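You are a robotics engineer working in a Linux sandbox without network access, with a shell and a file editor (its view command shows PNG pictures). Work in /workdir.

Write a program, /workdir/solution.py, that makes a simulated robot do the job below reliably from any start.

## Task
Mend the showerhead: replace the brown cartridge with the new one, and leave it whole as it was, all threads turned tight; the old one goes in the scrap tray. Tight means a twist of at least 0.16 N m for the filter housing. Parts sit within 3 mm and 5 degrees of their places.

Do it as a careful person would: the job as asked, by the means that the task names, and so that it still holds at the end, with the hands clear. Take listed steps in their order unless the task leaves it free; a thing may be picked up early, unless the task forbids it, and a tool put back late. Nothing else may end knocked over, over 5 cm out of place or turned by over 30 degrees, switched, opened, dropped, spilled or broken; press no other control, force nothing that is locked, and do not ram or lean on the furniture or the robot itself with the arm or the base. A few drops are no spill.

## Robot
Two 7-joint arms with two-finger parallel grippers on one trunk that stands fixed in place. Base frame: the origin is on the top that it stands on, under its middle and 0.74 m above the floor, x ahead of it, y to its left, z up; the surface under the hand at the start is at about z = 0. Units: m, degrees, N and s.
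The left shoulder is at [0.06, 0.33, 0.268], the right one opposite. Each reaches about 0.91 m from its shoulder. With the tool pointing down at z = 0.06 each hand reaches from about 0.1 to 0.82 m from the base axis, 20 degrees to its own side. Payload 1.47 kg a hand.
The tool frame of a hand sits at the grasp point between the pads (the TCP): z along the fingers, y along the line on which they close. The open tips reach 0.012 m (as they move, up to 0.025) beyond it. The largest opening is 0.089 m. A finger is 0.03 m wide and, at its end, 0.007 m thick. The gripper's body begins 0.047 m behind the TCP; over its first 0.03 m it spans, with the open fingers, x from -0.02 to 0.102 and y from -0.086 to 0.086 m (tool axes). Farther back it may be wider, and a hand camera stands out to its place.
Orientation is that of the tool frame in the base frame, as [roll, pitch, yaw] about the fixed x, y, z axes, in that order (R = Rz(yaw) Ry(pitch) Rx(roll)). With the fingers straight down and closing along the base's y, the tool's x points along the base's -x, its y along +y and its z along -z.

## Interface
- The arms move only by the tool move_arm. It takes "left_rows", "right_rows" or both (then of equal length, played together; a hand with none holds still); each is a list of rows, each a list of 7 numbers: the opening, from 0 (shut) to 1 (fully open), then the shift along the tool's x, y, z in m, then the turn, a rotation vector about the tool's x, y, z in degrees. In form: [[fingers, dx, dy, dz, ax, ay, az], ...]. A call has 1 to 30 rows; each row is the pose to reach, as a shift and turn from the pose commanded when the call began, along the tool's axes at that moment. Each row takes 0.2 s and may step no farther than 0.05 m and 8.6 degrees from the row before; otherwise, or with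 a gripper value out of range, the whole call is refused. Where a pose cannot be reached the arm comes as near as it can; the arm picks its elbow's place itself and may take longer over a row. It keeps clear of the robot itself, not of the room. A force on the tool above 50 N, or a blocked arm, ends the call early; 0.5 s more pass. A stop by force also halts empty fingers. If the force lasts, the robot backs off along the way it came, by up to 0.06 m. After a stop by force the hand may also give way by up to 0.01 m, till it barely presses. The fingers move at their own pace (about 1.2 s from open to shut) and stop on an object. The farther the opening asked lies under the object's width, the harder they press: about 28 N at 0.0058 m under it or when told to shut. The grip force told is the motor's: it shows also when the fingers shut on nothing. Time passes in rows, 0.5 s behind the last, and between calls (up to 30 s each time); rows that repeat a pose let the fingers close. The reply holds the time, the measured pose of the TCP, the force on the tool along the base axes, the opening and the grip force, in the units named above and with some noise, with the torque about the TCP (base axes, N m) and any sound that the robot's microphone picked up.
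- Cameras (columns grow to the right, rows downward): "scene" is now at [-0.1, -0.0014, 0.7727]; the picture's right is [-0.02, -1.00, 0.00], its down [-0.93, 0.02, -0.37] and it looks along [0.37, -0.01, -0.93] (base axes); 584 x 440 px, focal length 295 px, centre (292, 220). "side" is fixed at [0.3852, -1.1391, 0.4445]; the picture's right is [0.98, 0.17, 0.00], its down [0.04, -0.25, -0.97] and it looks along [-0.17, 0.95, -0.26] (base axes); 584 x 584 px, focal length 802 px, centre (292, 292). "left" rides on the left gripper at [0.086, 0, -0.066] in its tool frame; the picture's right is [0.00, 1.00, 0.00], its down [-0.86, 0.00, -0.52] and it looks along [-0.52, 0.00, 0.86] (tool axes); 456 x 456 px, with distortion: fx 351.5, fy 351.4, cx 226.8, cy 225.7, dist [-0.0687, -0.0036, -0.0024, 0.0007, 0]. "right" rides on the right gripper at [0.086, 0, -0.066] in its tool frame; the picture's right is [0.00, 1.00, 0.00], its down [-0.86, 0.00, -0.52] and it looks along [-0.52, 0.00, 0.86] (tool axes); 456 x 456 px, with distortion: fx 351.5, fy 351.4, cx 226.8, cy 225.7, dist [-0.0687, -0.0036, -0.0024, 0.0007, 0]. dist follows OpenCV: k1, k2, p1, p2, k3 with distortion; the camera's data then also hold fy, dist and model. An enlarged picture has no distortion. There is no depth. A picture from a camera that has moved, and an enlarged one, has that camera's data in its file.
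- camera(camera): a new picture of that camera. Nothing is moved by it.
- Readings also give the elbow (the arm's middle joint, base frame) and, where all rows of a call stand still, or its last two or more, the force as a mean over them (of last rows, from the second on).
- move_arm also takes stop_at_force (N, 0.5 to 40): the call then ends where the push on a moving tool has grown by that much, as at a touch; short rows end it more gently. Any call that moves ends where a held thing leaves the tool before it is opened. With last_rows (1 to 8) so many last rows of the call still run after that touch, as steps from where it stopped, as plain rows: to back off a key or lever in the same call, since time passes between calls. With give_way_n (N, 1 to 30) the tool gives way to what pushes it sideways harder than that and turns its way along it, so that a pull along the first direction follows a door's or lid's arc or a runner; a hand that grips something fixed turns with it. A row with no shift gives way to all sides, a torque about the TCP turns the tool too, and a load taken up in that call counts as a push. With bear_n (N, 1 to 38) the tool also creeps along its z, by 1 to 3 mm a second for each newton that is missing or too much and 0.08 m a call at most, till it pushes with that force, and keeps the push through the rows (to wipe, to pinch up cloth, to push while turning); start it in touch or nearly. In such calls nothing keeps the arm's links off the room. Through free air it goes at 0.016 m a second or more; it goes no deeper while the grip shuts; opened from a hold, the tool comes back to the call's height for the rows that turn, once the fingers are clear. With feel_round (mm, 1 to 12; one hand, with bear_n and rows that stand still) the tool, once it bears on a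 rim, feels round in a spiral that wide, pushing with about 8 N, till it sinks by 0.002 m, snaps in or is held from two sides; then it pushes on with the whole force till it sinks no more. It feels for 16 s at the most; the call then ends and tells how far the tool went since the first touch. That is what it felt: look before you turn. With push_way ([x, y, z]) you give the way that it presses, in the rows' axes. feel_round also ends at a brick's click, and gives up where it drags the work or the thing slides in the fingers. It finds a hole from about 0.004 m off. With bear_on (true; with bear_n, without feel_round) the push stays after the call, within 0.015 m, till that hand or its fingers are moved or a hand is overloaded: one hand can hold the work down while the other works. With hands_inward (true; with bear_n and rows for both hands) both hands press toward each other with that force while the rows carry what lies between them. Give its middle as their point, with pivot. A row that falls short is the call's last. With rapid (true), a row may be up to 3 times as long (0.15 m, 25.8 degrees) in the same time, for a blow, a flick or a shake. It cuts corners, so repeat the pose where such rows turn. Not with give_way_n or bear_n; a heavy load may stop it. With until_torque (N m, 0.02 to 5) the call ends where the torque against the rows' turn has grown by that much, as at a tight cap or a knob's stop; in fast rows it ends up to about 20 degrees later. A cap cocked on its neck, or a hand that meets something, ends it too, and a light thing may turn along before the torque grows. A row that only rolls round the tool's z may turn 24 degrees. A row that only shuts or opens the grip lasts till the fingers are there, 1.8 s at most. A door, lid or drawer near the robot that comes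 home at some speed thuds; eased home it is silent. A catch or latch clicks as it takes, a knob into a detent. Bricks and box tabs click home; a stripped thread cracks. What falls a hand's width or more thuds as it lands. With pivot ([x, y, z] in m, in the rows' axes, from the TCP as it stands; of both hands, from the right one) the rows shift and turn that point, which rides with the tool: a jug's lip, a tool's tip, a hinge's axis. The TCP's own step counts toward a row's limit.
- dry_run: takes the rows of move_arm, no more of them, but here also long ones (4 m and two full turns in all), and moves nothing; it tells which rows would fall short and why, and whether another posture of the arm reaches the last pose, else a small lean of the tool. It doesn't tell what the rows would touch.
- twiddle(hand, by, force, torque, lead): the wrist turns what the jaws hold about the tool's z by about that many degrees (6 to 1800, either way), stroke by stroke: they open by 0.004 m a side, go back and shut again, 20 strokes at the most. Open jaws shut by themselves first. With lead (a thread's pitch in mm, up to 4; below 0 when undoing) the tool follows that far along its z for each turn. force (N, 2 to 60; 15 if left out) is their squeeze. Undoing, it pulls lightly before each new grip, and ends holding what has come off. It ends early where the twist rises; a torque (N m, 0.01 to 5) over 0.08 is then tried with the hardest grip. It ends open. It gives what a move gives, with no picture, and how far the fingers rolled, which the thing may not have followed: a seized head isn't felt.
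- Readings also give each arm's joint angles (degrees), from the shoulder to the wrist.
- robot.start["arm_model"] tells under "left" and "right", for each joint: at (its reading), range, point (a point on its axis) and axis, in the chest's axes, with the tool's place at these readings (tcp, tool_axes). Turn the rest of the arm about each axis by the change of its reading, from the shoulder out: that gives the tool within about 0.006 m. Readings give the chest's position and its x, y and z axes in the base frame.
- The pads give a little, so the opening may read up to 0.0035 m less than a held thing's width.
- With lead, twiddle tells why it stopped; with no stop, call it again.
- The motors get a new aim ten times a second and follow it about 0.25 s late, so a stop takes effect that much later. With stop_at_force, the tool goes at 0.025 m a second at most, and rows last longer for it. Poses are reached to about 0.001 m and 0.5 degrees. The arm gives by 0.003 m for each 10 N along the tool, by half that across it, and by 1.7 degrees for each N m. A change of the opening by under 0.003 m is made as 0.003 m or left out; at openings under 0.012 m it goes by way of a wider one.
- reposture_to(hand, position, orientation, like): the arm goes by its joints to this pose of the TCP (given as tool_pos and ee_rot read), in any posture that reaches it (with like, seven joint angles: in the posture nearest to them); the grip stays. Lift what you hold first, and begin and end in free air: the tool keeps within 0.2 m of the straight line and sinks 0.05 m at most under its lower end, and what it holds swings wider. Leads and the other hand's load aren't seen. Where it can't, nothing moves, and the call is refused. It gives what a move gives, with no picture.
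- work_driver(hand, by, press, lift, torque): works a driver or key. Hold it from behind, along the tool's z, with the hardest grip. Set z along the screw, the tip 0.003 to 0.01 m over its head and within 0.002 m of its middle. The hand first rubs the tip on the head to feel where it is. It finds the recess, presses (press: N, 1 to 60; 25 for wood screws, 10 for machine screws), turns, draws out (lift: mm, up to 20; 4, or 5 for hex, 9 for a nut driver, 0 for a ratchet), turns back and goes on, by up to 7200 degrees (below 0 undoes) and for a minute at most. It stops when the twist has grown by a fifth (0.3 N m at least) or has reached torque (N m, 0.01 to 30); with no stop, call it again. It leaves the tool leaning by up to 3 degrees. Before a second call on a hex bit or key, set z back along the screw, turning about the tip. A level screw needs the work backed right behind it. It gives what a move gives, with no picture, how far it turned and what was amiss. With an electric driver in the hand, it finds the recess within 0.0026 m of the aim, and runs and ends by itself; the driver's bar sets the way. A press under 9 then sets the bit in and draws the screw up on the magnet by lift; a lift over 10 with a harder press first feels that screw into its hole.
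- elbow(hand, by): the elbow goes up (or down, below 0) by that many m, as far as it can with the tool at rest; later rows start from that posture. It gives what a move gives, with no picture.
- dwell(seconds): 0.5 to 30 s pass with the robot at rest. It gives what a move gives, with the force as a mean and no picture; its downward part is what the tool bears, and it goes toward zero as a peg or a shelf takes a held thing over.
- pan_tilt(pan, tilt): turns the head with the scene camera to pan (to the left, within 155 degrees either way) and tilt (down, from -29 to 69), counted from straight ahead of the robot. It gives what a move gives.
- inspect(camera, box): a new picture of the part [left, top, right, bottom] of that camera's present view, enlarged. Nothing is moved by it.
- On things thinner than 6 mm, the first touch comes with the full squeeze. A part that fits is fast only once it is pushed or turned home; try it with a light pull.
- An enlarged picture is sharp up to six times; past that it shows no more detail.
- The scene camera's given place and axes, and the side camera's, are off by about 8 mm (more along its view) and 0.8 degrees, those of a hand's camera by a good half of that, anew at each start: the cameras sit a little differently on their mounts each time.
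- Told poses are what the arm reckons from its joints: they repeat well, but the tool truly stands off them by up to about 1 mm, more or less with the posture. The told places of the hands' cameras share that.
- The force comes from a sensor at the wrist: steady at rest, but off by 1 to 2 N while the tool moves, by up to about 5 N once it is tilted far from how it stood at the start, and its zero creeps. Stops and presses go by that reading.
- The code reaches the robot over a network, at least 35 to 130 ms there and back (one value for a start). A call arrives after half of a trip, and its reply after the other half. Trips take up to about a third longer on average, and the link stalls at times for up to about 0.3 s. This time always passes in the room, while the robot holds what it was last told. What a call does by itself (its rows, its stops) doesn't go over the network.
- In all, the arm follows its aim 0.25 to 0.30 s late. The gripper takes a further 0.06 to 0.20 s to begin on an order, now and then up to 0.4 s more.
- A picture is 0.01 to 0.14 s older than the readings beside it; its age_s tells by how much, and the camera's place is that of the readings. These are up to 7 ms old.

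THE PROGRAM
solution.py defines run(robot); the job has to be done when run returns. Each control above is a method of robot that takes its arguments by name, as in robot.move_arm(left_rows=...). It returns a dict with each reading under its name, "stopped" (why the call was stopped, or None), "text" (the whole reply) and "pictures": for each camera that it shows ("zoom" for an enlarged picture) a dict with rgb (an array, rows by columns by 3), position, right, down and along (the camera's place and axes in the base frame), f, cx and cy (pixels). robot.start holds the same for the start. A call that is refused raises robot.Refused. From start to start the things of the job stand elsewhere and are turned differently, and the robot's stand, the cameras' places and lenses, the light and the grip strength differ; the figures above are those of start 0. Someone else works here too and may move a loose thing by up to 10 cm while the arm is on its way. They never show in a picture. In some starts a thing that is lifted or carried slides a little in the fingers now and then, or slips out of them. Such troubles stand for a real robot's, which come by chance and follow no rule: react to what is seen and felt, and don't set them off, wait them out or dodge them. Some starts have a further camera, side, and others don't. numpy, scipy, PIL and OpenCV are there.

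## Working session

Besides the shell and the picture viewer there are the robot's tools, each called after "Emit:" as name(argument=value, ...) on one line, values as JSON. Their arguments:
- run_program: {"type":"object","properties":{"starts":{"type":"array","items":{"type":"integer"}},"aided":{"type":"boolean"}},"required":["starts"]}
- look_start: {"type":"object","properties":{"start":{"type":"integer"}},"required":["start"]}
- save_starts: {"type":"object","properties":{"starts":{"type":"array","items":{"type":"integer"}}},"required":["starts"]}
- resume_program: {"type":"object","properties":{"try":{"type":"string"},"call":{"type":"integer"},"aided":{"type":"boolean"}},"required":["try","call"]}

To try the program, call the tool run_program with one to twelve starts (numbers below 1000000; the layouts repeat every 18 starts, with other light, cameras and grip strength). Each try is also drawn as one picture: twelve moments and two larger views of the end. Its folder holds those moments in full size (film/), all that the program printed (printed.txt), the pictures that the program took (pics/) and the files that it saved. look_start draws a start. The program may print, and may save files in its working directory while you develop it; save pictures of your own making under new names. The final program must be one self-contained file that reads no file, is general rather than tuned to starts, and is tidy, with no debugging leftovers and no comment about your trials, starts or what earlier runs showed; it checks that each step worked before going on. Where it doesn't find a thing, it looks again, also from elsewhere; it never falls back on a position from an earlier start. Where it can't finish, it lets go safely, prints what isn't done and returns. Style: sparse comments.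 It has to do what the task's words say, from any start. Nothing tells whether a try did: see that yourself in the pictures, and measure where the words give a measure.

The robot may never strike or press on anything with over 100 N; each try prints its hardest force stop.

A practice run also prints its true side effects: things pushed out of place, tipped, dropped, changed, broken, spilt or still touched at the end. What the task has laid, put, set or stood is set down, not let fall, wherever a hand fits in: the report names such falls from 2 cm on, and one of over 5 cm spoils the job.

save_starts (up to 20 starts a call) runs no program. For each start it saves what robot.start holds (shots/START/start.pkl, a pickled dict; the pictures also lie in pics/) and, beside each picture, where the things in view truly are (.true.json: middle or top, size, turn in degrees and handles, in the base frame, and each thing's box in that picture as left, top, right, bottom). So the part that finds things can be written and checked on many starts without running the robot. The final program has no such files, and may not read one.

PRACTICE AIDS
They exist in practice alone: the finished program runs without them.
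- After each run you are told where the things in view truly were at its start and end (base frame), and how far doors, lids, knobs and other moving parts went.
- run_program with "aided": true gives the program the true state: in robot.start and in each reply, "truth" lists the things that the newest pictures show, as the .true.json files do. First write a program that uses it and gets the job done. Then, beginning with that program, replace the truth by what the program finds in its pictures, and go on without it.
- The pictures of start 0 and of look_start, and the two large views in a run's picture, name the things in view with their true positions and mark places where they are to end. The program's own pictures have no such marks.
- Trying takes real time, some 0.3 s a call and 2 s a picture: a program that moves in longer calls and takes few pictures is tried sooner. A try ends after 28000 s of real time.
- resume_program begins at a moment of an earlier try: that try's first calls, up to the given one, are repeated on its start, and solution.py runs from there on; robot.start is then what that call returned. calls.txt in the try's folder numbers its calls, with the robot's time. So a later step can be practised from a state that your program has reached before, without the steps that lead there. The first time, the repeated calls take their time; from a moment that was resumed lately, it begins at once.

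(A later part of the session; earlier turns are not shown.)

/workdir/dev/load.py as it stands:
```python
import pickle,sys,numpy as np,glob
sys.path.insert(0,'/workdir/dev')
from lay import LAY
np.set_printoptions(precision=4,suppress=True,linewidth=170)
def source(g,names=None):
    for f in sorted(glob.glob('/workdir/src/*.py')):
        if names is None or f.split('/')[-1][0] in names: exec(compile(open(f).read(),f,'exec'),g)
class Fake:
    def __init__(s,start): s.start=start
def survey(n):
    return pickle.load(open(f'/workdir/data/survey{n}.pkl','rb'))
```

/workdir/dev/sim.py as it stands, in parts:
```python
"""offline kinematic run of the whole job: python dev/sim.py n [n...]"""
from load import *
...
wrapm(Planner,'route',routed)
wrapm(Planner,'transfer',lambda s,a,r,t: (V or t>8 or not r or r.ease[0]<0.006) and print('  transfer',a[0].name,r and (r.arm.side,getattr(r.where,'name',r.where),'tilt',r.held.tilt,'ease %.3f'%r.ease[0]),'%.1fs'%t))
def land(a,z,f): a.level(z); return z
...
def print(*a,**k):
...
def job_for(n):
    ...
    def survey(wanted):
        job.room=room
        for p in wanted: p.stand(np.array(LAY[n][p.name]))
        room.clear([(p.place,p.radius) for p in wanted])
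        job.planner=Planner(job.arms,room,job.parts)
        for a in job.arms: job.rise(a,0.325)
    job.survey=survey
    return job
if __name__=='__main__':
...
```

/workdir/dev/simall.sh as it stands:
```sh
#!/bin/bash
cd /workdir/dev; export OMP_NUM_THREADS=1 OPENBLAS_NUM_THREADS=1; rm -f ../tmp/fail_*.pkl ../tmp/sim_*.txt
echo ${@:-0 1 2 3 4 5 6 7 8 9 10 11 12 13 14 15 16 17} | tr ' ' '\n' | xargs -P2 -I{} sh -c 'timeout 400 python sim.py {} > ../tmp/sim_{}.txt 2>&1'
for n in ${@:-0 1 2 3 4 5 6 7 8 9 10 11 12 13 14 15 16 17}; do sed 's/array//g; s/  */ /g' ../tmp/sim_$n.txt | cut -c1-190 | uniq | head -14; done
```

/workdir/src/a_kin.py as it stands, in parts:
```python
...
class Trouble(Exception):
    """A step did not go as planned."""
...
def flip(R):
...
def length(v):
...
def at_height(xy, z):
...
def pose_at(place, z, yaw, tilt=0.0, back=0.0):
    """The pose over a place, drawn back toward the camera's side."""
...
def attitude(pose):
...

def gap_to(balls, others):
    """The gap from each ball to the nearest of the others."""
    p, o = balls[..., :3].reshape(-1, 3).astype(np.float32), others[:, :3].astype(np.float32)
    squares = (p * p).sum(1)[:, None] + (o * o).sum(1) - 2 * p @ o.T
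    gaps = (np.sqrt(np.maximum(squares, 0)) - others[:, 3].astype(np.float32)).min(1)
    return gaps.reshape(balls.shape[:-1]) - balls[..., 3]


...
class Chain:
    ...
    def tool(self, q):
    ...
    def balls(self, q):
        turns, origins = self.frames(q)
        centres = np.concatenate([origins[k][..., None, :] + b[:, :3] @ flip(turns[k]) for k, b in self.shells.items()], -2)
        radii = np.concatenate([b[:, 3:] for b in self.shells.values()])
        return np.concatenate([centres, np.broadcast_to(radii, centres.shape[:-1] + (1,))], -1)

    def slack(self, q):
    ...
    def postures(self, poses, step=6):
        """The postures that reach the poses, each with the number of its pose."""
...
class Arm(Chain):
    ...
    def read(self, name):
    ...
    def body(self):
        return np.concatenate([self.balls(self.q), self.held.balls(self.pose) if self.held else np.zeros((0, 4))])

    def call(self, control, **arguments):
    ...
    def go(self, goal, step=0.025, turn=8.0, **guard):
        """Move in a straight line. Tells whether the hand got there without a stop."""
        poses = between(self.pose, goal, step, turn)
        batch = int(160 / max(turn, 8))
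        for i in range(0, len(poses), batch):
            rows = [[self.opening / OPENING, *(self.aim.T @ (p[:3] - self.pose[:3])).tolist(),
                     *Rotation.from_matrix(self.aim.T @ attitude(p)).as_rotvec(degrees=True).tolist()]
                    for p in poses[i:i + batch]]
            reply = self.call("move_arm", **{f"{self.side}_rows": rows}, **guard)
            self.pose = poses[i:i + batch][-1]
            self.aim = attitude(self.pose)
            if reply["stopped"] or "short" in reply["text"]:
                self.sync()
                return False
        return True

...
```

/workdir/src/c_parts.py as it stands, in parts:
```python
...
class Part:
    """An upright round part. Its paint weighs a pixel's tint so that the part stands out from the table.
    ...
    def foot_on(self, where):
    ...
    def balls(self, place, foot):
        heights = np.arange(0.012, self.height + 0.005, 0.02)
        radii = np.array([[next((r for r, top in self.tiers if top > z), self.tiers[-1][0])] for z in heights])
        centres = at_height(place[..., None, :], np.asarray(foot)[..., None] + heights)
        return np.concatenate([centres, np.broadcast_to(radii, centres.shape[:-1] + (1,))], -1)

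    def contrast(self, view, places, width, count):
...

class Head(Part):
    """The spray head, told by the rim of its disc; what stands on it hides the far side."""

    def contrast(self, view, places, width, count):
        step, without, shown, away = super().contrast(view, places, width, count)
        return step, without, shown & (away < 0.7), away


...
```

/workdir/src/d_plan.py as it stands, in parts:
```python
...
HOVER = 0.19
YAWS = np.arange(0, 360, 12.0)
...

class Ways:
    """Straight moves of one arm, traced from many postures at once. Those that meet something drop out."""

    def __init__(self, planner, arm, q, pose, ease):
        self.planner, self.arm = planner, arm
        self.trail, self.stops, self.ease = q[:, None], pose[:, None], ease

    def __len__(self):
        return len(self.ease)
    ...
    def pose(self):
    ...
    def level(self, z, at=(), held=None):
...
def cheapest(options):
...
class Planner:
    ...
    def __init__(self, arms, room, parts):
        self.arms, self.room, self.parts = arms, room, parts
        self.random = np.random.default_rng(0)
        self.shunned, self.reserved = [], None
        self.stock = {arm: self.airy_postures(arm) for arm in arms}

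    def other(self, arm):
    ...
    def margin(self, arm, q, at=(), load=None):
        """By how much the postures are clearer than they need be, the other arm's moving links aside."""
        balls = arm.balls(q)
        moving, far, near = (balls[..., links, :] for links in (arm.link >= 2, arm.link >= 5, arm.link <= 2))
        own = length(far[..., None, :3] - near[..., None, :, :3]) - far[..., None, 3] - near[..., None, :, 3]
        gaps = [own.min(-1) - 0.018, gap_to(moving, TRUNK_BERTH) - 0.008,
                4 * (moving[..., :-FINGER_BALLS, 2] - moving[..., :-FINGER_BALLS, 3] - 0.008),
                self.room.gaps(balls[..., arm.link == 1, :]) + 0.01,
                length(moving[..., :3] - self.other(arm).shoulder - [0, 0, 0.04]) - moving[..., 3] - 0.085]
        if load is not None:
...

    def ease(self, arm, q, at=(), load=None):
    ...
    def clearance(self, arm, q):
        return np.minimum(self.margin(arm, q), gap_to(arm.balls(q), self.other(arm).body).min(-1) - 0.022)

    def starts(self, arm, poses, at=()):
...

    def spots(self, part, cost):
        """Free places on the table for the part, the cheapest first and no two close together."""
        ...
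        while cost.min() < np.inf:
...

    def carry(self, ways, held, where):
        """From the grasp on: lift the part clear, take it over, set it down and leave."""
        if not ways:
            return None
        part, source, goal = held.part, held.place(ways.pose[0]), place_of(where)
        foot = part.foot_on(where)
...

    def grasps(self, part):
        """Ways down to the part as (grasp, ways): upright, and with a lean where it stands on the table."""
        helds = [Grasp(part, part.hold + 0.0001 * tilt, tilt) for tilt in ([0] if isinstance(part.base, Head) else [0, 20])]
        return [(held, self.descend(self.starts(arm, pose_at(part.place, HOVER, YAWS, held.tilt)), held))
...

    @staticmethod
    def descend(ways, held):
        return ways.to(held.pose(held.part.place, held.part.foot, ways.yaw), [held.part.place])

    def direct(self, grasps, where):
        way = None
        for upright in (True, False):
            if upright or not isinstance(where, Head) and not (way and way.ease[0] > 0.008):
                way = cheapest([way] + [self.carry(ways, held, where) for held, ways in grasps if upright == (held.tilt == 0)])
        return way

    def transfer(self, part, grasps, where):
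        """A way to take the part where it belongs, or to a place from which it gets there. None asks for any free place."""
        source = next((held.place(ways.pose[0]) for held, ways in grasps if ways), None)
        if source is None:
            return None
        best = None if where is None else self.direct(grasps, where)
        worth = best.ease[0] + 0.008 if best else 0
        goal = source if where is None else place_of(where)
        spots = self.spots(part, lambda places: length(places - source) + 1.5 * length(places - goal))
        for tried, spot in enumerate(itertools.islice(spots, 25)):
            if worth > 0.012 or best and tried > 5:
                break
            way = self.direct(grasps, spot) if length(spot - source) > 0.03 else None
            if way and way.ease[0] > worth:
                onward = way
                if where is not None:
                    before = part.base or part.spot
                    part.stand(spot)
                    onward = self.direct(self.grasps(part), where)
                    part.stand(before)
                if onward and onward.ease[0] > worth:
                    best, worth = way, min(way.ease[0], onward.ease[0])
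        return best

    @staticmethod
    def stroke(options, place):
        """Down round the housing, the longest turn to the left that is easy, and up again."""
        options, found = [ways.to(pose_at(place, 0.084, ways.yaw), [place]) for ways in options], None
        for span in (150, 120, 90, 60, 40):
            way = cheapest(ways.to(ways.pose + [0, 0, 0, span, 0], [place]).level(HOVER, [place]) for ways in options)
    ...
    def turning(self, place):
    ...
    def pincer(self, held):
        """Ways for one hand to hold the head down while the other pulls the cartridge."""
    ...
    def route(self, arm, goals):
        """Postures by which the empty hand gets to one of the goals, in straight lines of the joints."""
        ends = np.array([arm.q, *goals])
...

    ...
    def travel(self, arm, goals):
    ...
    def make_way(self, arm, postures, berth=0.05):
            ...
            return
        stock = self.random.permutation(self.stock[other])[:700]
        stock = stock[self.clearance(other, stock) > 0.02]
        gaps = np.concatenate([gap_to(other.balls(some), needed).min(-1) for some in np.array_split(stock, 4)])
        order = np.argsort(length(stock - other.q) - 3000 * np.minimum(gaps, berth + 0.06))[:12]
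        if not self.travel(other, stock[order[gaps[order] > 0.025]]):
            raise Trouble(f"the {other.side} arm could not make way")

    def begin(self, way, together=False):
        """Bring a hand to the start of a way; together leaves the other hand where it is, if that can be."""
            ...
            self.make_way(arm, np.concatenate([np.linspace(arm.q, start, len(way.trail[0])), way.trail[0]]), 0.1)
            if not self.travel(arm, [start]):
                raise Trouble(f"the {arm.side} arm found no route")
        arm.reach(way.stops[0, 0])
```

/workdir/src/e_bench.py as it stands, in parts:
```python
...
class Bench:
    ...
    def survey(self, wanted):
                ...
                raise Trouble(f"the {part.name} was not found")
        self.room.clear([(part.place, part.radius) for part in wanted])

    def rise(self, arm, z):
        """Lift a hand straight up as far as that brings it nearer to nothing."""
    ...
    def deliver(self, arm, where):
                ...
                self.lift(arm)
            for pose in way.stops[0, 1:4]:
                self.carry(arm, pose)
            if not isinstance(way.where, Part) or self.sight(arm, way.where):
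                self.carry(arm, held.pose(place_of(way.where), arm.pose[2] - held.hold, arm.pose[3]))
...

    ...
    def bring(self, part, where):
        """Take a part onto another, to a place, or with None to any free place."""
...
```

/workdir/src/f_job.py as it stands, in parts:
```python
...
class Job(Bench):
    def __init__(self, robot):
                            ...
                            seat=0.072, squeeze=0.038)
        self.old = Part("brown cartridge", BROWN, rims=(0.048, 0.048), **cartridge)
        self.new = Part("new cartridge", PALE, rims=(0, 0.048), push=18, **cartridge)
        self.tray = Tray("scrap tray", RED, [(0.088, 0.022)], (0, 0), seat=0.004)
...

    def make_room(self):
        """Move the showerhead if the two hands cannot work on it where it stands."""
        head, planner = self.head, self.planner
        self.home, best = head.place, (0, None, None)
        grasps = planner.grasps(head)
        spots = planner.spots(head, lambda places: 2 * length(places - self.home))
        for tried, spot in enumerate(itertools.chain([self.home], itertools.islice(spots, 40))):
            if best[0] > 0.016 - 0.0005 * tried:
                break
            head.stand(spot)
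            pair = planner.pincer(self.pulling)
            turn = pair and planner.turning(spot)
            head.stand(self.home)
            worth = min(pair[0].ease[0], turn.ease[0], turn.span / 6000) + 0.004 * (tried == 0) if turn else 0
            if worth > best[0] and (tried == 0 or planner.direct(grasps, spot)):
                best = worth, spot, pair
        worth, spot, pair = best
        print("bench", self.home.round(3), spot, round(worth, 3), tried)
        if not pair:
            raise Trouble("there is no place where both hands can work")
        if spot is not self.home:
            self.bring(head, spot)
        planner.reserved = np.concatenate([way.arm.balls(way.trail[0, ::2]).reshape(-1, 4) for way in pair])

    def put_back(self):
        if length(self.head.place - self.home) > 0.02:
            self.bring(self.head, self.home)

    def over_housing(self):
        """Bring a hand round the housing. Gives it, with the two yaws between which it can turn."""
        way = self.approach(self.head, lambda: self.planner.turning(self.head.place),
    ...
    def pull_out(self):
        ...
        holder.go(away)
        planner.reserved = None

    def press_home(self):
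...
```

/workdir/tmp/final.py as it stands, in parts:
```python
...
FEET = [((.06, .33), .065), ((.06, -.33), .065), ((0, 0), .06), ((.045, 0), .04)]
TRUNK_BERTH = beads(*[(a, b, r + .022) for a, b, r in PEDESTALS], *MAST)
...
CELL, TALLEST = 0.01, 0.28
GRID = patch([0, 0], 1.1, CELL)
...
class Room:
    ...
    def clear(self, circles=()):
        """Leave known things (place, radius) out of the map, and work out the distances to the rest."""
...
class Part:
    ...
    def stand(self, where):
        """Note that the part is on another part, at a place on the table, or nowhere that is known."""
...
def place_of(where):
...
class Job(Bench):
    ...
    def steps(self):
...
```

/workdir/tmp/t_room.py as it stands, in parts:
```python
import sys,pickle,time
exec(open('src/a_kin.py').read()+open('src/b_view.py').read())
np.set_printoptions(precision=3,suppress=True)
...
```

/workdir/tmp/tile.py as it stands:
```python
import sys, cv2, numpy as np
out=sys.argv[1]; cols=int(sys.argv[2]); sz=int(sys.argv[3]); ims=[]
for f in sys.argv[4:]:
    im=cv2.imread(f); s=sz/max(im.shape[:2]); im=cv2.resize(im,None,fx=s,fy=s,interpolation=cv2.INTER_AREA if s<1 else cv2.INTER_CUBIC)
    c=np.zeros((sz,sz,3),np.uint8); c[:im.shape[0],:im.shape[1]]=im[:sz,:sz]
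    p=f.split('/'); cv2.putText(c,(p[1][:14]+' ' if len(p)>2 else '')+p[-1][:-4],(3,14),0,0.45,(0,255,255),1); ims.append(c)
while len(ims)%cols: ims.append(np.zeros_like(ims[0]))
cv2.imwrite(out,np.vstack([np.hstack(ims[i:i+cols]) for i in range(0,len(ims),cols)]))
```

```bash
cd /workdir && python - <<'EOF'
s=open('src/d_plan.py').read()
a=s.index('    def spots(self, part, cost):'); b=s.index('    def carry(self, ways')
s=s[:a]+'''    def chart(self):
        """For places on the table: the share of yaws at which each hand gets down there."""
        self.places = GRID[::3, ::3][self.room.space[::3, ::3] > 0.05]
        parts = [part.place for part in self.parts if part.place is not None]
        for arm in self.arms:
            shares = []
            for places in np.array_split(self.places, 8):
                poses = pose_at(places[:, None], 0.056, YAWS[::3])
                q, index = arm.postures(poses.reshape(-1, 5), 18)
                easy = np.zeros(poses.shape[:2])
                easy.flat[index[self.ease(arm, q, parts) > 0.008]] = 1
                shares.append(easy.mean(1))
            self.comfort[arm] = np.concatenate(shares)

    def reserve(self, *ways):
        """Keep parts from being put down where the arms pass on these ways."""
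        self.reserved = [way.arm.balls(way.trail[0, ::2]).reshape(-1, 4) for way in ways if way]

    def spots(self, part, cost, *teams):
        """Free places for the part that a hand of each team gets to, the cheapest first and no two close together."""
        places = self.places
        space = self.space(places, [] if part.place is None or part.base else [part.place]) - part.radius
        for balls in self.reserved:
            space = np.minimum(space, gap_to(part.balls(places, np.zeros(len(places))), balls).min(-1) + 0.01)
        comfort = np.min([np.max([self.comfort[arm] for arm in team], 0) for team in teams], 0)
        cost = cost(places) - 4 * np.minimum(space, 0.08) - 0.5 * np.minimum(comfort, 0.6)
        cost[(space < 0.03) | (comfort == 0)] = np.inf
        while cost.min() < np.inf:
            place = places[cost.argmin()]
            cost[length(places - place) < 0.05] = np.inf
            yield place

'''+s[b:]
s=s.replace("self.shunned, self.reserved = [], None","self.shunned, self.reserved, self.places, self.comfort = [], [], None, {}")
a=s.index('    def transfer(self'); b=s.index('    @staticmethod\n    def stroke')
s=s[:a]+'''    def transfer(self, part, grasps, where):
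        """A way to take the part where it belongs, or to a place from which it gets there. None asks for any free place."""
        grasps = [(held, ways) for held, ways in grasps if ways]
        if not grasps:
            return None
        source = grasps[0][0].place(grasps[0][1].pose[0])
        goal, best, teams = source, None, [[ways.arm for _, ways in grasps]]
        if where is not None:
            goal, best = place_of(where), self.direct(grasps, where)
            teams.append([arm for arm in self.arms if self.starts(arm, pose_at(goal, HOVER, YAWS, 0), [goal])] or self.arms)
        worth = best.ease[0] + 0.008 if best else 0
        enough = min(0.012, max(ways.ease.max() for _, ways in grasps) - 0.001)
        spots = self.spots(part, lambda places: length(places - source) + length(places - goal), *teams)
        for tried, spot in enumerate(itertools.islice(spots, 30)):
            if best and (worth > enough or tried > 5):
                break
            way = self.direct(grasps, spot) if length(spot - source) > 0.03 else None
            if way and way.ease[0] > worth:
                onward = way
                if where is not None:
                    before = part.base or part.spot
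                    part.stand(spot)
                    onward = self.direct(self.grasps(part), where)
                    part.stand(before)
                if onward and onward.ease[0] > worth:
                    best, worth = way, min(way.ease[0], onward.ease[0])
        return best

'''+s[b:]
s=s.replace('''        if not self.travel(other, stock[order[gaps[order] > 0.025]]):''','''        order = order[gaps[order] > 0.025]
        if not len(order) or not self.travel(other, stock[order]):''')
s=s.replace('''        stock = self.random.permutation(self.stock[other])[:700]
        stock = stock[self.clearance(other, stock) > 0.02]
        gaps = np.concatenate([gap_to(other.balls(some), needed).min(-1) for some in np.array_split(stock, 4)])
''','''        stock = self.random.permutation(self.stock[other])[:1200]
        stock = stock[self.clearance(other, stock) > 0.02]
        gaps = np.concatenate([gap_to(other.balls(some), needed).min(-1) for some in np.array_split(stock, 8)])
''')
open('src/d_plan.py','w').write(s)

s=open('src/e_bench.py').read()
s=s.replace('''        self.room.clear([(part.place, part.radius) for part in wanted])
''','''        self.room.clear([(part.place, part.radius) for part in wanted])
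        self.planner.chart()
''')
open('src/e_bench.py','w').write(s)

s=open('src/f_job.py').read()
a=s.index('    def make_room(self):'); b=s.index('    def put_back(self):')
s=s[:a]+'''    def make_room(self):
        """Move the showerhead if the two hands cannot work on it where it stands."""
        head, planner = self.head, self.planner
        self.home, best = head.place, (0, None, None)
        grasps = planner.grasps(head)
        planner.reserve(cheapest(ways for _, ways in planner.grasps(self.new)))
        spots = planner.spots(head, lambda places: 2 * length(places - self.home), *([arm] for arm in self.arms))
        for tried, spot in enumerate(itertools.chain([self.home], itertools.islice(spots, 40))):
            if best[0] > 0.015 - 0.0005 * tried:
                break
            head.stand(spot)
            pair = planner.pincer(self.pulling)
            turn = pair and planner.turning(spot)
            head.stand(self.home)
            worth = min(pair[0].ease[0], turn.ease[0], turn.span / 6000) + 0.008 * (tried == 0) if turn else 0
            if tried and worth > best[0]:
                move = planner.direct(grasps, spot)
                worth = min(worth, move.ease[0] + 0.004) if move else 0
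            if worth > best[0]:
                best = worth, spot, pair
        worth, spot, pair = best
        print("bench", self.home.round(3), spot, round(worth, 3), tried)
        if not pair:
            raise Trouble("there is no place where both hands can work")
        if spot is not self.home:
            self.bring(head, spot)
        planner.reserve(*pair)
        planner.reserve(*pair, planner.transfer(self.new, planner.grasps(self.new), head))

'''+s[b:]
s=s.replace("        planner.reserved = None\n","        planner.reserve()\n")
open('src/f_job.py','w').write(s)
s=open('dev/sim.py').read()
s=s.replace("        for a in job.arms: job.rise(a,0.325)\n","        for a in job.arms: job.rise(a,0.325)\n        t=time.process_time(); job.planner.chart(); V and print('chart',len(job.planner.places),time.process_time()-t)\n")
open('dev/sim.py','w').write(s)
EOF
dev/simall.sh
```

```text
Still running in the background as job /tmp/bash_jobs.1000/858af3c14904 (pid 5051).
```

```bash
cat /tmp/bash_jobs.1000/858af3c14904/stdout
```

```text
== layout 0
bench [ 0.208 -0.071] [ 0.208 -0.071] 0.024 1
 transfer new cartridge ('left', ([ 0.22, -0.29]), 'tilt', 20, 'ease 0.007') 10.6s
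 done 49s
== layout 1
bench [ 0.159 -0.202] [ 0.25 -0.11] 0.017 9
 done 98s
== layout 2
bench [0.155 0.225] [ 0.16 -0.14] 0.015 8
 route right 6 3.1s [ 95. 18. -75. 99. 3. 85. -60.] [[ 81. -6. 66. 98. 1. 108. -12.]] 2
 FAILED pull out the brown cartridge the right arm could not make way
== layout 3
bench [ 0.109 -0.151] [ 0.109 -0.151] 0.028 1
 transfer new cartridge ('right', 'spray head', 'tilt', 0, 'ease 0.004') 1.4s
 route right None 4.7s [-152. 14. 26. 76. 2. 96. 60.] [[135. -27. -86. 134. -3. 88. 36.]] 1
 route left 6 1.6s [ 59. 41. 116. 124. -42. 101. -12.] [[ 24. 35. 81. 108. -47. 82. -36.]] 1
 done 32s
== layout 4
bench [0.198 0.268] [0.22 0.13] 0.016 5
 done 42s
== layout 5
bench [0.049 0.172] [0.049 0.172] 0.012 7
 transfer filter housing ('right', ([0.28, 0.22]), 'tilt', 0, 'ease 0.013') 16.0s
 route right 7 1.7s [ 3. 7. 71. 123. -26. 51. -102.] [[ 45. -5. 100. 100. 17. 83. -108.]] 12
 done 83s
== layout 6
bench [ 0.181 -0.111] [ 0.181 -0.111] 0.033 1
 transfer brown cartridge ('right', ([ 0.22, -0.26]), 'tilt', 15.0, 'ease 0.013') 17.5s
 done 54s
== layout 7
bench [0.128 0.04 ] [0.128 0.04 ] 0.02 1
 done 27s
== layout 8
bench [0.112 0.174] [0.112 0.174] 0.015 1
 transfer new cartridge None 0.0s
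Trying again: no hand can get at the new cartridge.
 transfer new cartridge None 0.0s
Trying again: no hand can get at the new cartridge.
 transfer new cartridge None 0.0s
Trying again: no hand can get at the new cartridge.
 transfer new cartridge None 0.0s
Trying again: no hand can get at the new cartridge.
 transfer new cartridge None 0.0s
Trying again: no hand can get at the new cartridge.
 transfer new cartridge None 0.0s
Trying again: no hand can get at the new cartridge.
== layout 9
bench [ 0.157 -0.002] [ 0.157 -0.002] 0.019 1
 transfer brown cartridge ('left', ([0.25, 0.07]), 'tilt', 15.0, 'ease 0.015') 12.3s
 done 52s
== layout 10
bench [0.187 0.247] [0.16 0.1 ] 0.018 8
 route right 6 1.9s [ 41. 7. 100. 100. -11. 100. -12.] [[ -41. -34. 95. 112. -134. -57. -36.]] 1
 route left None 4.7s [ -69. 44. 127. 135. 139. -75. -108.] [[ 128. 46. 153. 148. 149. -51. -156.]] 12
Trying again: the left arm could not make way.
 route left None 4.6s [ -69. 44. 127. 135. 139. -75. -108.] [[ 128. 46. 153. 148. 149. -51. -156.]] 12
Trying again: the left arm could not make way.
 route left None 4.5s [ -69. 44. 127. 135. 139. -75. -108.] [[ 120. 34. 124. 120. 148. -72. -156.]] 12
Trying again: the left arm could not make way.
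 route left None 4.5s [ -69. 44. 127. 135. 139. -75. -108.] [[ 120. 34. 124. 120. 148. -72. -156.]] 12
Trying again: the left arm could not make way.
 route left None 4.7s [ -69. 44. 127. 135. 139. -75. -108.] [[ 120. 34. 124. 120. 148. -72. -156.]] 12
Trying again: the left arm could not make way.
 route left None 4.4s [ -69. 44. 127. 135. 139. -75. -108.] [[ 128. 46. 153. 148. 149. -51. -156.]] 12
== layout 11
bench [ 0.161 -0.027] [ 0.161 -0.027] 0.024 1
 done 28s
== layout 12
bench [0.123 0.178] [0.123 0.178] 0.015 1
 transfer vitamin cartridge ('right', ([ 0.25, -0.08]), 'tilt', 0, 'ease 0.017') 10.8s
 transfer brown cartridge ('right', ([0.22, 0.28]), 'tilt', 15.0, 'ease 0.015') 8.6s
 done 50s
== layout 13
bench [ 0.195 -0.346] [0.19 0.1 ] 0.014 7
 transfer new cartridge ('right', ([ 0.31, -0.14]), 'tilt', 0, 'ease 0.012') 9.4s
 transfer brown cartridge ('left', ([0.34, 0.16]), 'tilt', 15.0, 'ease 0.014') 8.2s
 done 67s
== layout 14
bench [0.207 0.291] [0.22 0.28] 0.016 2
 done 28s
== layout 15
bench [0.169 0.213] [0.04 0.16] 0.011 8
 transfer new cartridge ('right', ([0.16, 0.04]), 'tilt', 0, 'ease 0.028') 21.5s
 transfer brown cartridge None 96.3s
Trying again: there is no way to carry the brown cartridge.
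 transfer brown cartridge None 105.3s
Trying again: there is no way to carry the brown cartridge.
 transfer brown cartridge None 96.8s
Trying again: there is no way to carry the brown cartridge.
== layout 16
bench [0.214 0.213] [0.214 0.213] 0.032 1
 transfer brown cartridge ('left', 'scrap tray', 'tilt', 15.0, 'ease 0.003') 11.2s
 done 45s
== layout 17
bench [0.079 0.144] [0.079 0.144] 0.027 1
 done 19s
```

```bash
cd /workdir/dev && cat > ../tmp/c1.py <<'EOF'
import sys; sys.path.insert(0,'/workdir/dev')
from sim import *
import sim
ims=[]
for n in (2,8,10,15):
    job=job_for(n); job.steps()[0][1](); P=job.planner
    im=np.zeros(GRID.shape[:2]+(3,),np.uint8); im[...]=np.where(job.room.top,60,0)[...,None]
    im[job.room.height>0]=np.uint8(100+500*job.room.height[job.room.height>0])[:,None]
    im=cv2.resize(im,None,fx=5,fy=5,interpolation=0)
    px=lambda p:tuple(int(x) for x in ((np.array(p)-GRID[0,0])/CELL*5+2)[::-1])
    for p,a,b in zip(P.places,*[P.comfort[x] for x in job.arms]): cv2.circle(im,px(p),5,(int(255*min(a*1.3,1)),0,int(255*min(b*1.3,1))),-1)
    for part in (job.head,job.new,job.tray): cv2.circle(im,px(part.place),int(part.radius*500),(0,255,0),2)
    for p,r in FEET: cv2.circle(im,px(p),int(r*500),(0,255,255),2)
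    im=im[::-1,::-1][150:700,100:1000].copy(); cv2.putText(im,str(n),(10,30),0,1,(255,255,255),2); ims.append(im)
cv2.imwrite('/workdir/tmp/v.png',np.vstack([np.hstack(ims[:2]),np.hstack(ims[2:])]))
EOF
python ../tmp/c1.py
```

```text
(no output)
```

View /workdir/tmp/v.png

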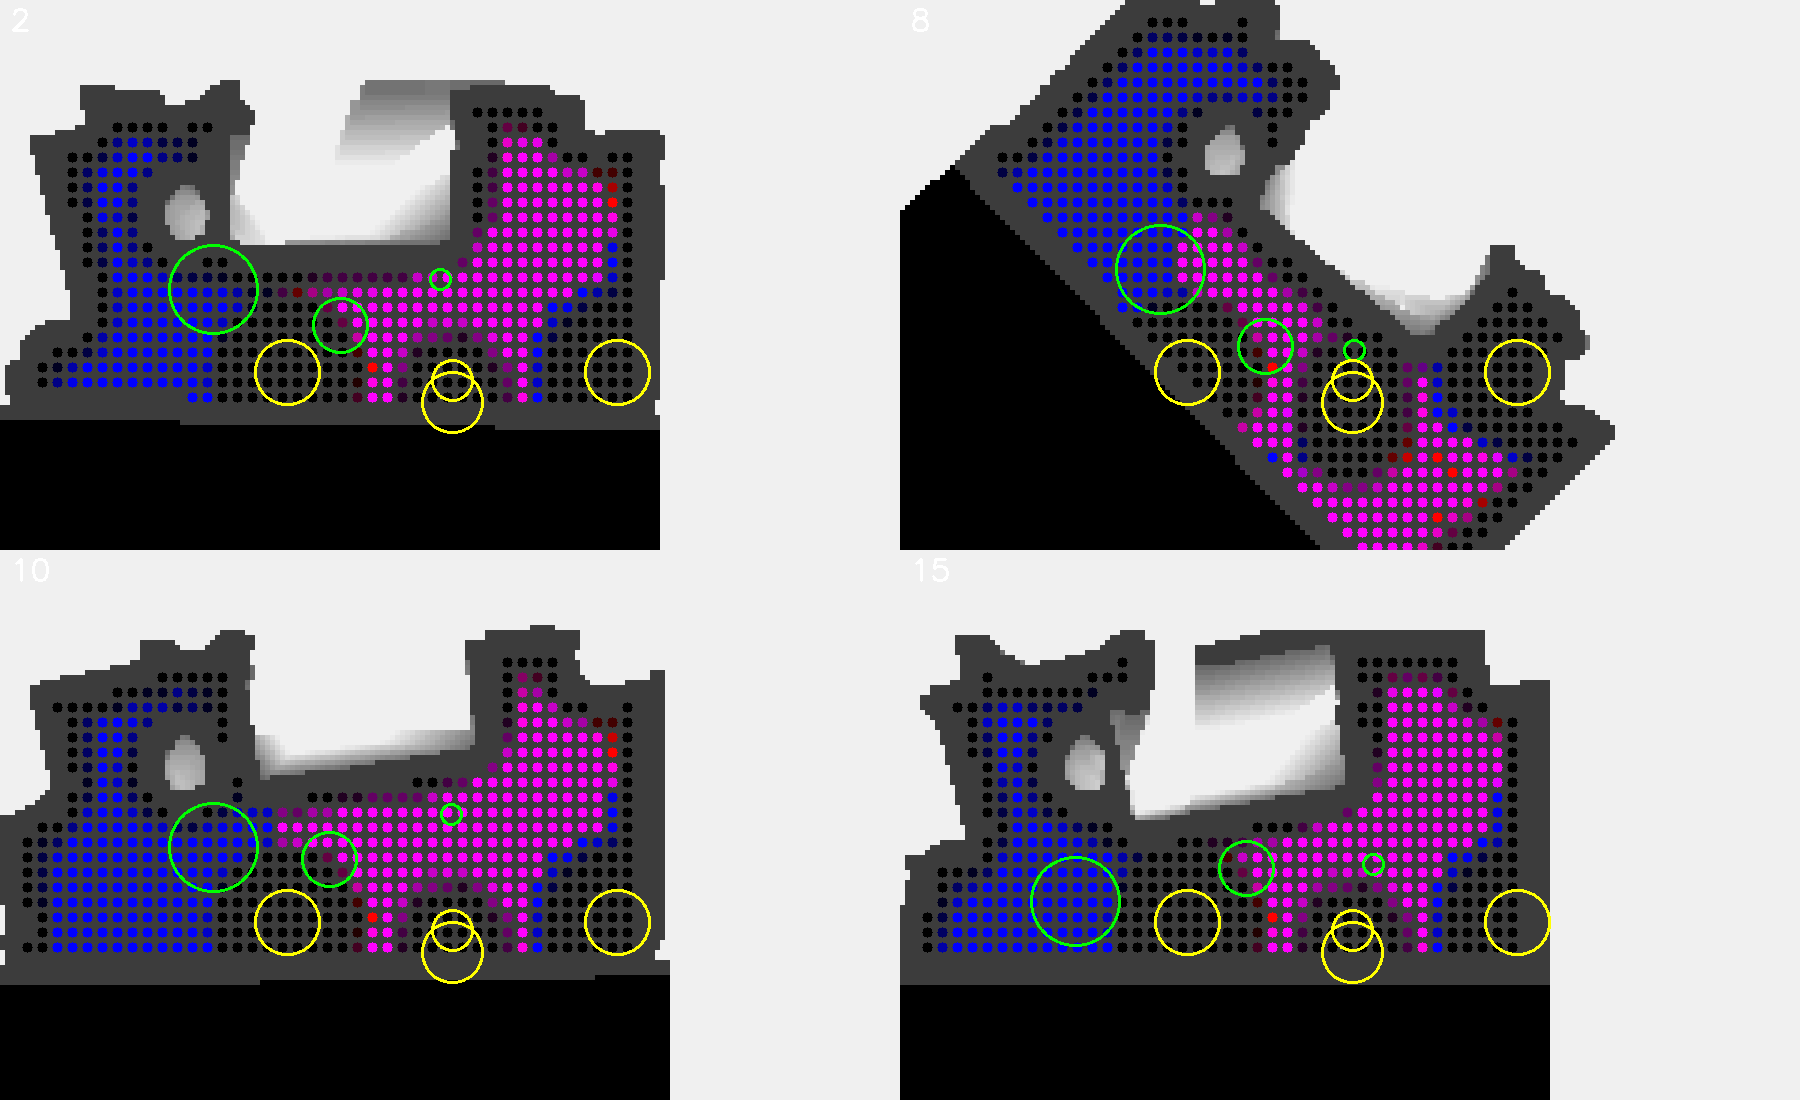

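```bash
cd /workdir && python - <<'EOF'
s=open('src/a_kin.py').read()
s=s.replace('''        return np.concatenate([self.balls(self.q), self.held.balls(self.pose) if self.held else np.zeros((0, 4))])
''','''        return np.concatenate([self.balls(self.q), self.load(self.q)])

    def load(self, q):
        """The balls of what the hand holds, in the postures."""
        if not self.held:
            return np.zeros(q.shape[:-1] + (0, 4))
        pose = np.array([0, 0, 0, 0, self.held.tilt])
        balls, (place, turn) = self.held.balls(pose), self.tool(q)
        return sized(place[..., None, :] + balls[:, :3] @ attitude(pose) @ flip(turn), balls[:, 3:])
''')
s=s.replace('''        radii = np.concatenate([b[:, 3:] for b in self.shells.values()])
        return np.concatenate([centres, np.broadcast_to(radii, centres.shape[:-1] + (1,))], -1)
''','''        return sized(centres, np.concatenate([b[:, 3:] for b in self.shells.values()]))
''')
s=s.replace('''def gap_to(balls, others):''','''def sized(centres, radii):
    return np.concatenate([centres, np.broadcast_to(radii, centres.shape[:-1] + (1,))], -1)


def gap_to(balls, others):''')
s=s.replace('''        batch = int(160 / max(turn, 8))
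''','''        batch = int(160 / max(turn, 8))
        askew = self.aim @ attitude(self.pose).T
        if np.trace(askew) > 2.997:
            askew = np.eye(3)
''')
s=s.replace("self.aim.T @ attitude(p)).as_rotvec","self.aim.T @ askew @ attitude(p)).as_rotvec").replace("            self.aim = attitude(self.pose)\n","            self.aim = askew @ attitude(self.pose)\n")
open('src/a_kin.py','w').write(s)

s=open('src/c_parts.py').read()
s=s.replace('''        centres = at_height(place[..., None, :], np.asarray(foot)[..., None] + heights)
        return np.concatenate([centres, np.broadcast_to(radii, centres.shape[:-1] + (1,))], -1)
''','''        return sized(at_height(place[..., None, :], np.asarray(foot)[..., None] + heights), radii)
''')
s=s.replace('''class Head(Part):''','''class Cartridge(Part):
    """A filter cartridge. It is light and all of a piece, so it may be carried any way up."""


class Head(Part):''')
open('src/c_parts.py','w').write(s)

s=open('src/d_plan.py').read()
s=s.replace('''        self.trail, self.stops, self.ease = q[:, None], pose[:, None], ease
''','''        self.trail, self.stops, self.ease = q[:, None], pose[:, None], ease
        self.held = self.where = self.onward = self.span = None
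''')
s=s.replace('''        return np.minimum(self.margin(arm, q), gap_to(arm.balls(q), self.other(arm).body).min(-1) - 0.022)
''','''        """The margin in free air, with the load and the other arm."""
        balls, load = arm.balls(q), arm.load(q)
        gaps = [self.margin(arm, q, load=load)[..., None], load[..., 2] - 0.06,
                gap_to(np.concatenate([balls, load], -2), self.other(arm).body) - 0.022,
                spacing(load, balls[..., arm.link <= 3, :]) - 0.02]
        return np.concatenate(gaps, -1).min(-1)
''')
s=s.replace('''        own = length(far[..., None, :3] - near[..., None, :, :3]) - far[..., None, 3] - near[..., None, :, 3]
        gaps = [own.min(-1) - 0.018,''','''        gaps = [spacing(far, near) - 0.018,''')
s=s.replace('''class Ways:''','''def spacing(balls, others):
    """Like gap_to, where each posture has its own others."""
    return (length(balls[..., None, :3] - others[..., None, :, :3]) - others[..., None, :, 3]).min(-1) - balls[..., 3]


class Ways:''',1)
s=s.replace('''    def grasps(self, part):''','''    def swing(self, ways, held, where):
        """From the grasp on: lift the part, and bring it down from any posture over its goal."""
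        goal = place_of(where)
        up = ways.level(HOVER, [held.place(ways.pose[0])], held).best()
        down = self.starts(ways.arm, held.pose(goal, HOVER - held.hold, YAWS), [goal])
        down = down.level(held.part.foot_on(where) + held.hold, [goal], held).level(HOVER, [goal]).best()
        if not (up and down):
            return None
        up.held, up.where, up.onward, up.ease = held, where, down, np.minimum(up.ease, down.ease)
        return up

    def grasps(self, part):''')
s=s.replace("else [0, 20])]","else [0, 20, 35])]")
a=s.index('    def direct(self'); b=s.index('    def transfer(self')
s=s[:a]+'''    def direct(self, grasps, where):
        """The plainest way to take a part there in one go that is not much tighter than another."""
        best = None
        for lean, plan in itertools.product((False, True), (self.carry, self.swing)):
            options = [(held, ways) for held, ways in grasps if ways and lean == (held.tilt > 0)
                       and not (lean and isinstance(where, Head)) and (plan == self.carry or isinstance(held.part, Cartridge))]
            worth = best.ease[0] + 0.003 if best else 0
            way = worth < 0.011 and cheapest(plan(ways, held, where) for held, ways in options if ways.ease.max() > worth)
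            if way and way.ease[0] > worth:
                best = way
        return best

'''+s[b:]
s=s.replace('''        if not ways:
            return None
        part, source, goal = held.part''','''        part, source, goal = held.part''')
s=s.replace('''        order = np.argsort(length(stock - other.q) - 3000 * np.minimum(gaps, berth + 0.06))[:12]
        order = order[gaps[order] > 0.025]
        if not len(order) or not self.travel(other, stock[order]):
            raise Trouble(f"the {other.side} arm could not make way")
''','''        for least, count in ((berth + 0.05, 12), (berth, 40), (0.025, 80)):
            goals = stock[gaps > least]
            if len(goals) and self.travel(other, goals[np.argsort(length(goals - other.q))[:count]]):
                return
        raise Trouble(f"the {other.side} arm could not make way")
''')
s=s.replace('''            if not self.travel(arm, [start]):
                raise''','''            if not self.travel(arm, [start]):
                self.shunned.append(start)
                raise''')
s=s.replace("Postures by which the empty hand gets","Postures by which the hand gets")
open('src/d_plan.py','w').write(s)

s=open('src/e_bench.py').read()
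s=s.replace('''            for pose in way.stops[0, 1:4]:
                self.carry(arm, pose)
''','''            for pose in way.stops[0, 1:2 if way.onward else 4]:
                self.carry(arm, pose)
            if way.onward:
                self.planner.begin(way.onward)
''')
open('src/e_bench.py','w').write(s)
s=open('src/f_job.py').read()
s=s.replace('self.old = Part(','self.old = Cartridge(').replace('self.new = Part(','self.new = Cartridge(')
open('src/f_job.py','w').write(s)
s=open('dev/sim.py').read()
s=s.replace("'tilt',r.held.tilt,","'tilt',r.held.tilt,'swing'*bool(r.onward),")
open('dev/sim.py','w').write(s)
EOF
dev/simall.sh 2 8 10 15
```

```text
== layout 2
bench [0.155 0.225] [ 0.16 -0.14] 0.015 8
 route right None 3.2s [-86. -10. 106. 101. 14. 96. 12.] [[ 81. -6. 66. 98. 1. 108. -12.]] 1
 route right 5 2.1s [-86. -10. 106. 101. 14. 96. 12.] [[ 36. -20. 90. 96. 25. 91. 36.]] 7
 done 74s
== layout 8
bench [0.112 0.174] [0.112 0.174] 0.015 1
 transfer new cartridge None 0.0s
Trying again: no hand can get at the new cartridge.
 transfer new cartridge None 0.0s
Trying again: no hand can get at the new cartridge.
 transfer new cartridge None 0.0s
Trying again: no hand can get at the new cartridge.
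 transfer new cartridge None 0.0s
Trying again: no hand can get at the new cartridge.
 transfer new cartridge None 0.0s
Trying again: no hand can get at the new cartridge.
 transfer new cartridge None 0.0s
Trying again: no hand can get at the new cartridge.
== layout 10
bench [0.187 0.247] [0.16 0.1 ] 0.018 8
 done 95s
== layout 15
bench [0.169 0.213] [0.04 0.16] 0.011 8
 route left None 3.7s [ 156. -41. 56. 130. -143. -76. 132.] [[-34. 47. 116. 139. 136. -73. 84.]] 1
 route left None 3.8s [-107. 19. 87. 105. 147. -55. 36.] [[126. -54. 66. 115. 19. 75. 60.]] 7
 done 105s
```

```bash
cd /workdir/dev && cat > ../tmp/c2.py <<'EOF'
import sys; sys.path.insert(0,'/workdir/dev')
from sim import *
job=job_for(8); job.steps()[0][1](); P=job.planner
def rep(): print([(h.tilt,w.arm.side,len(w),len(w) and w.ease.max().round(3), len(w) and w.best().yaw) for h,w in P.grasps(job.new)])
rep()
h=job.head.place; job.head.stand(np.array([.3,.3])); rep()
R=P.room; 
for tilt in (0,20,35,50):
  for arm in job.arms:
    poses=pose_at(job.new.place,0.058,YAWS,tilt); q,i=arm.postures(poses,12)
    if len(q):
        e=P.ease(arm,q,[job.new.place]); k=e.argmax(); b=arm.balls(q[k]); m=b[arm.link>=2]
        print(tilt,arm.side,e[k].round(3),YAWS[i[k]],'trunk',(gap_to(m,TRUNK_BERTH)-.008).min().round(3),'room',(R.gaps(m)-.01).min().round(3),'slack',arm.slack(q[k]).round(), sorted(set(YAWS[i[e>0]])))
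EOF
python ../tmp/c2.py | sed 's/np.float64//g'; ls ../runs/025_start8/pics | head -40
```

```text
[(0, 'left', 0, 0, 0), (0, 'right', 0, 0, 0), (20, 'left', 0, 0, 0), (20, 'right', 0, 0, 0), (35, 'left', 0, 0, 0), (35, 'right', 0, 0, 0)]
[(0, 'left', 0, 0, 0), (0, 'right', 0, 0, 0), (20, 'left', 0, 0, 0), (20, 'right', 0, 0, 0), (35, 'left', 0, 0, 0), (35, 'right', 0, 0, 0)]
0 left -0.006 24.0 trunk -0.006 room 0.024 slack 25.0 []
0 right -0.006 24.0 trunk -0.006 room 0.0 slack 24.0 []
20 left 0.013 24.0 trunk 0.014 room 0.013 slack 24.0 [(24.0), (36.0)]
20 right 0.013 24.0 trunk 0.014 room 0.013 slack 35.0 [(24.0), (36.0)]
35 left 0.003 48.0 trunk 0.003 room 0.006 slack 17.0 [(36.0), (48.0)]
35 right 0.003 48.0 trunk 0.003 room 0.006 slack 50.0 [(36.0), (48.0)]
50 left 0.005 48.0 trunk 0.005 room 0.007 slack 17.0 [(48.0), (60.0)]
50 right 0.005 48.0 trunk 0.005 room 0.007 slack 52.0 [(48.0), (60.0)]
000_left.json
000_left.png
000_right.json
000_right.png
000_scene.json
000_scene.png
000_side.json
000_side.png
002_scene.json
002_scene.png
004_scene.json
004_scene.png
006_scene.json
006_scene.png
008_scene.json
008_scene.png
010_scene.json
010_scene.png
015_left.json
015_left.png
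018_left.json
018_left.png
022_left.json
022_left.png
024_left.json
024_left.png
029_left.json
029_left.png
035_left.json
035_left.png
040_left.json
040_left.png
041_scene.json
041_scene.png
```

```bash
cd /workdir/dev && cat > ../tmp/c2.py <<'EOF'
import sys; sys.path.insert(0,'/workdir/dev')
from sim import *
job=job_for(8); job.steps()[0][1](); P=job.planner; R=P.room
arm=job.arms[0]
for tilt in (10,20):
 for z in (.058,.08,.1,.12,.14,.16,.19):
    poses=pose_at(job.new.place,z,YAWS,tilt); q,i=arm.postures(poses,12)
    e=P.ease(arm,q,[job.new.place]); k=e.argmax(); b=arm.balls(q[k]); m=b[arm.link>=2]; gr=R.gaps(m)-.01; gt=gap_to(m,TRUNK_BERTH)-.008
    print(tilt,z,e[k].round(3),YAWS[i[k]],'trunk',gt.min().round(3),m[gt.argmin()],'room',gr.min().round(3),m[gr.argmin()], [int(x) for x in sorted(set(YAWS[i[e>0]]))])
print((R.height[(abs(GRID-[.24,-.03])<[.085,.085]).all(-1)].reshape(17,-1)[::-1,::-1]*100).round().astype(int))
EOF
python ../tmp/c2.py; python ../tmp/tile.py ../tmp/v.png 2 600 ../runs/025_start8/pics/000_side.png ../runs/025_start8/pics/010_scene.png
```

```text
10 0.058 0.005 24.0 trunk 0.005 [0.1104 0.0181 0.1368 0.034 ] room 0.019 [0.2002 0.0384 0.1249 0.021 ] [12, 24, 36]
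10 0.08 0.005 24.0 trunk 0.005 [0.0913 0.0337 0.0958 0.014 ] room 0.019 [0.2002 0.0384 0.1469 0.021 ] [12, 24]
10 0.1 0.001 24.0 trunk 0.001 [0.0883 0.0301 0.0921 0.014 ] room 0.019 [0.2002 0.0384 0.1669 0.021 ] [12, 24]
10 0.12 0.003 12.0 trunk 0.01 [0.0957 0.0329 0.1121 0.014 ] room 0.003 [0.2069 0.0177 0.1869 0.021 ] [12, 24, 144]
10 0.14 0.01 24.0 trunk 0.01 [0.0883 0.0301 0.1321 0.014 ] room 0.024 [0.2002 0.0384 0.2069 0.021 ] [0, 12, 24, 36, 132, 144, 204, 216]
10 0.16 0.022 24.0 trunk 0.022 [0.0883 0.0301 0.1521 0.014 ] room 0.027 [0.2002 0.0384 0.2269 0.021 ] [0, 12, 24, 36, 48, 60, 72, 84, 96, 108, 120, 132, 144, 204, 216, 228, 240, 252, 264, 276, 288]
10 0.19 0.041 132.0 trunk 0.041 [ 0.0777 -0.0305  0.1821  0.014 ] room 0.066 [ 0.1229 -0.0239  0.2861  0.022 ] [0, 12, 24, 36, 48, 60, 72, 84, 96, 108, 120, 132, 144, 156, 204, 216, 228, 240, 252, 264, 276, 288]
20 0.058 0.013 24.0 trunk 0.014 [0.0937 0.0348 0.073  0.014 ] room 0.013 [ 0.151  -0.0569  0.1144  0.014 ] [24, 36]
20 0.08 0.006 24.0 trunk 0.006 [0.087  0.0296 0.0725 0.014 ] room 0.016 [0.2094 0.0425 0.1278 0.021 ] [24]
20 0.1 -0.0 24.0 trunk -0.0 [0.087  0.0296 0.0925 0.014 ] room 0.016 [0.2094 0.0425 0.1478 0.021 ] []
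20 0.12 0.003 144.0 trunk 0.003 [ 0.0849 -0.0364  0.1125  0.014 ] room 0.074 [0.1295 0.0251 0.1125 0.014 ] [24, 144]
20 0.14 0.011 144.0 trunk 0.011 [ 0.0849 -0.0364  0.1325  0.014 ] room 0.074 [0.1295 0.0251 0.1325 0.014 ] [24, 36, 132, 144, 216, 228]
20 0.16 0.02 216.0 trunk 0.02 [0.0849 0.0284 0.1525 0.014 ] room 0.04 [ 0.1278 -0.0703  0.2164  0.014 ] [12, 24, 36, 48, 60, 72, 84, 96, 108, 120, 132, 144, 216, 228, 240, 252, 264, 276, 288]
20 0.19 0.034 72.0 trunk 0.034 [0.068  0.0051 0.1825 0.014 ] room 0.036 [ 0.1751 -0.0052  0.2464  0.014 ] [12, 24, 36, 48, 60, 72, 84, 96, 108, 120, 132, 144, 204, 216, 228, 240, 252, 264, 276, 288]Traceback (most recent call last):
  File "/workdir/dev/../tmp/c2.py", line 10, in <module>
    print((R.height[(abs(GRID-[.24,-.03])<[.085,.085]).all(-1)].reshape(17,-1)[::-1,::-1]*100).round().astype(int))
    ~~~~~^^^^^^^^^^^^^^^^^^^^^^^^^^^^^^^^^^^^^^^^^^^^^^^^^^^^^^^^^^^^^^^^^^^^^^^^^^^^^^^^^^^^^^^^^^^^^^^^^^^^^^^^^^
  File "/workdir/dev/sim.py", line 50, in print
    if a and a[0] in('landed','break','fork','gap','pull','pulled','home','snug','tight'): return
             ^^^^^^^^^^^^^^^^^^^^^^^^^^^^^^^^^^^^^^^^^^^^^^^^^^^^^^^^^^^^^^^^^^^^^^^^^^^^
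ValueError: The truth value of an array with more than one element is ambiguous. Use a.any() or a.all()
```

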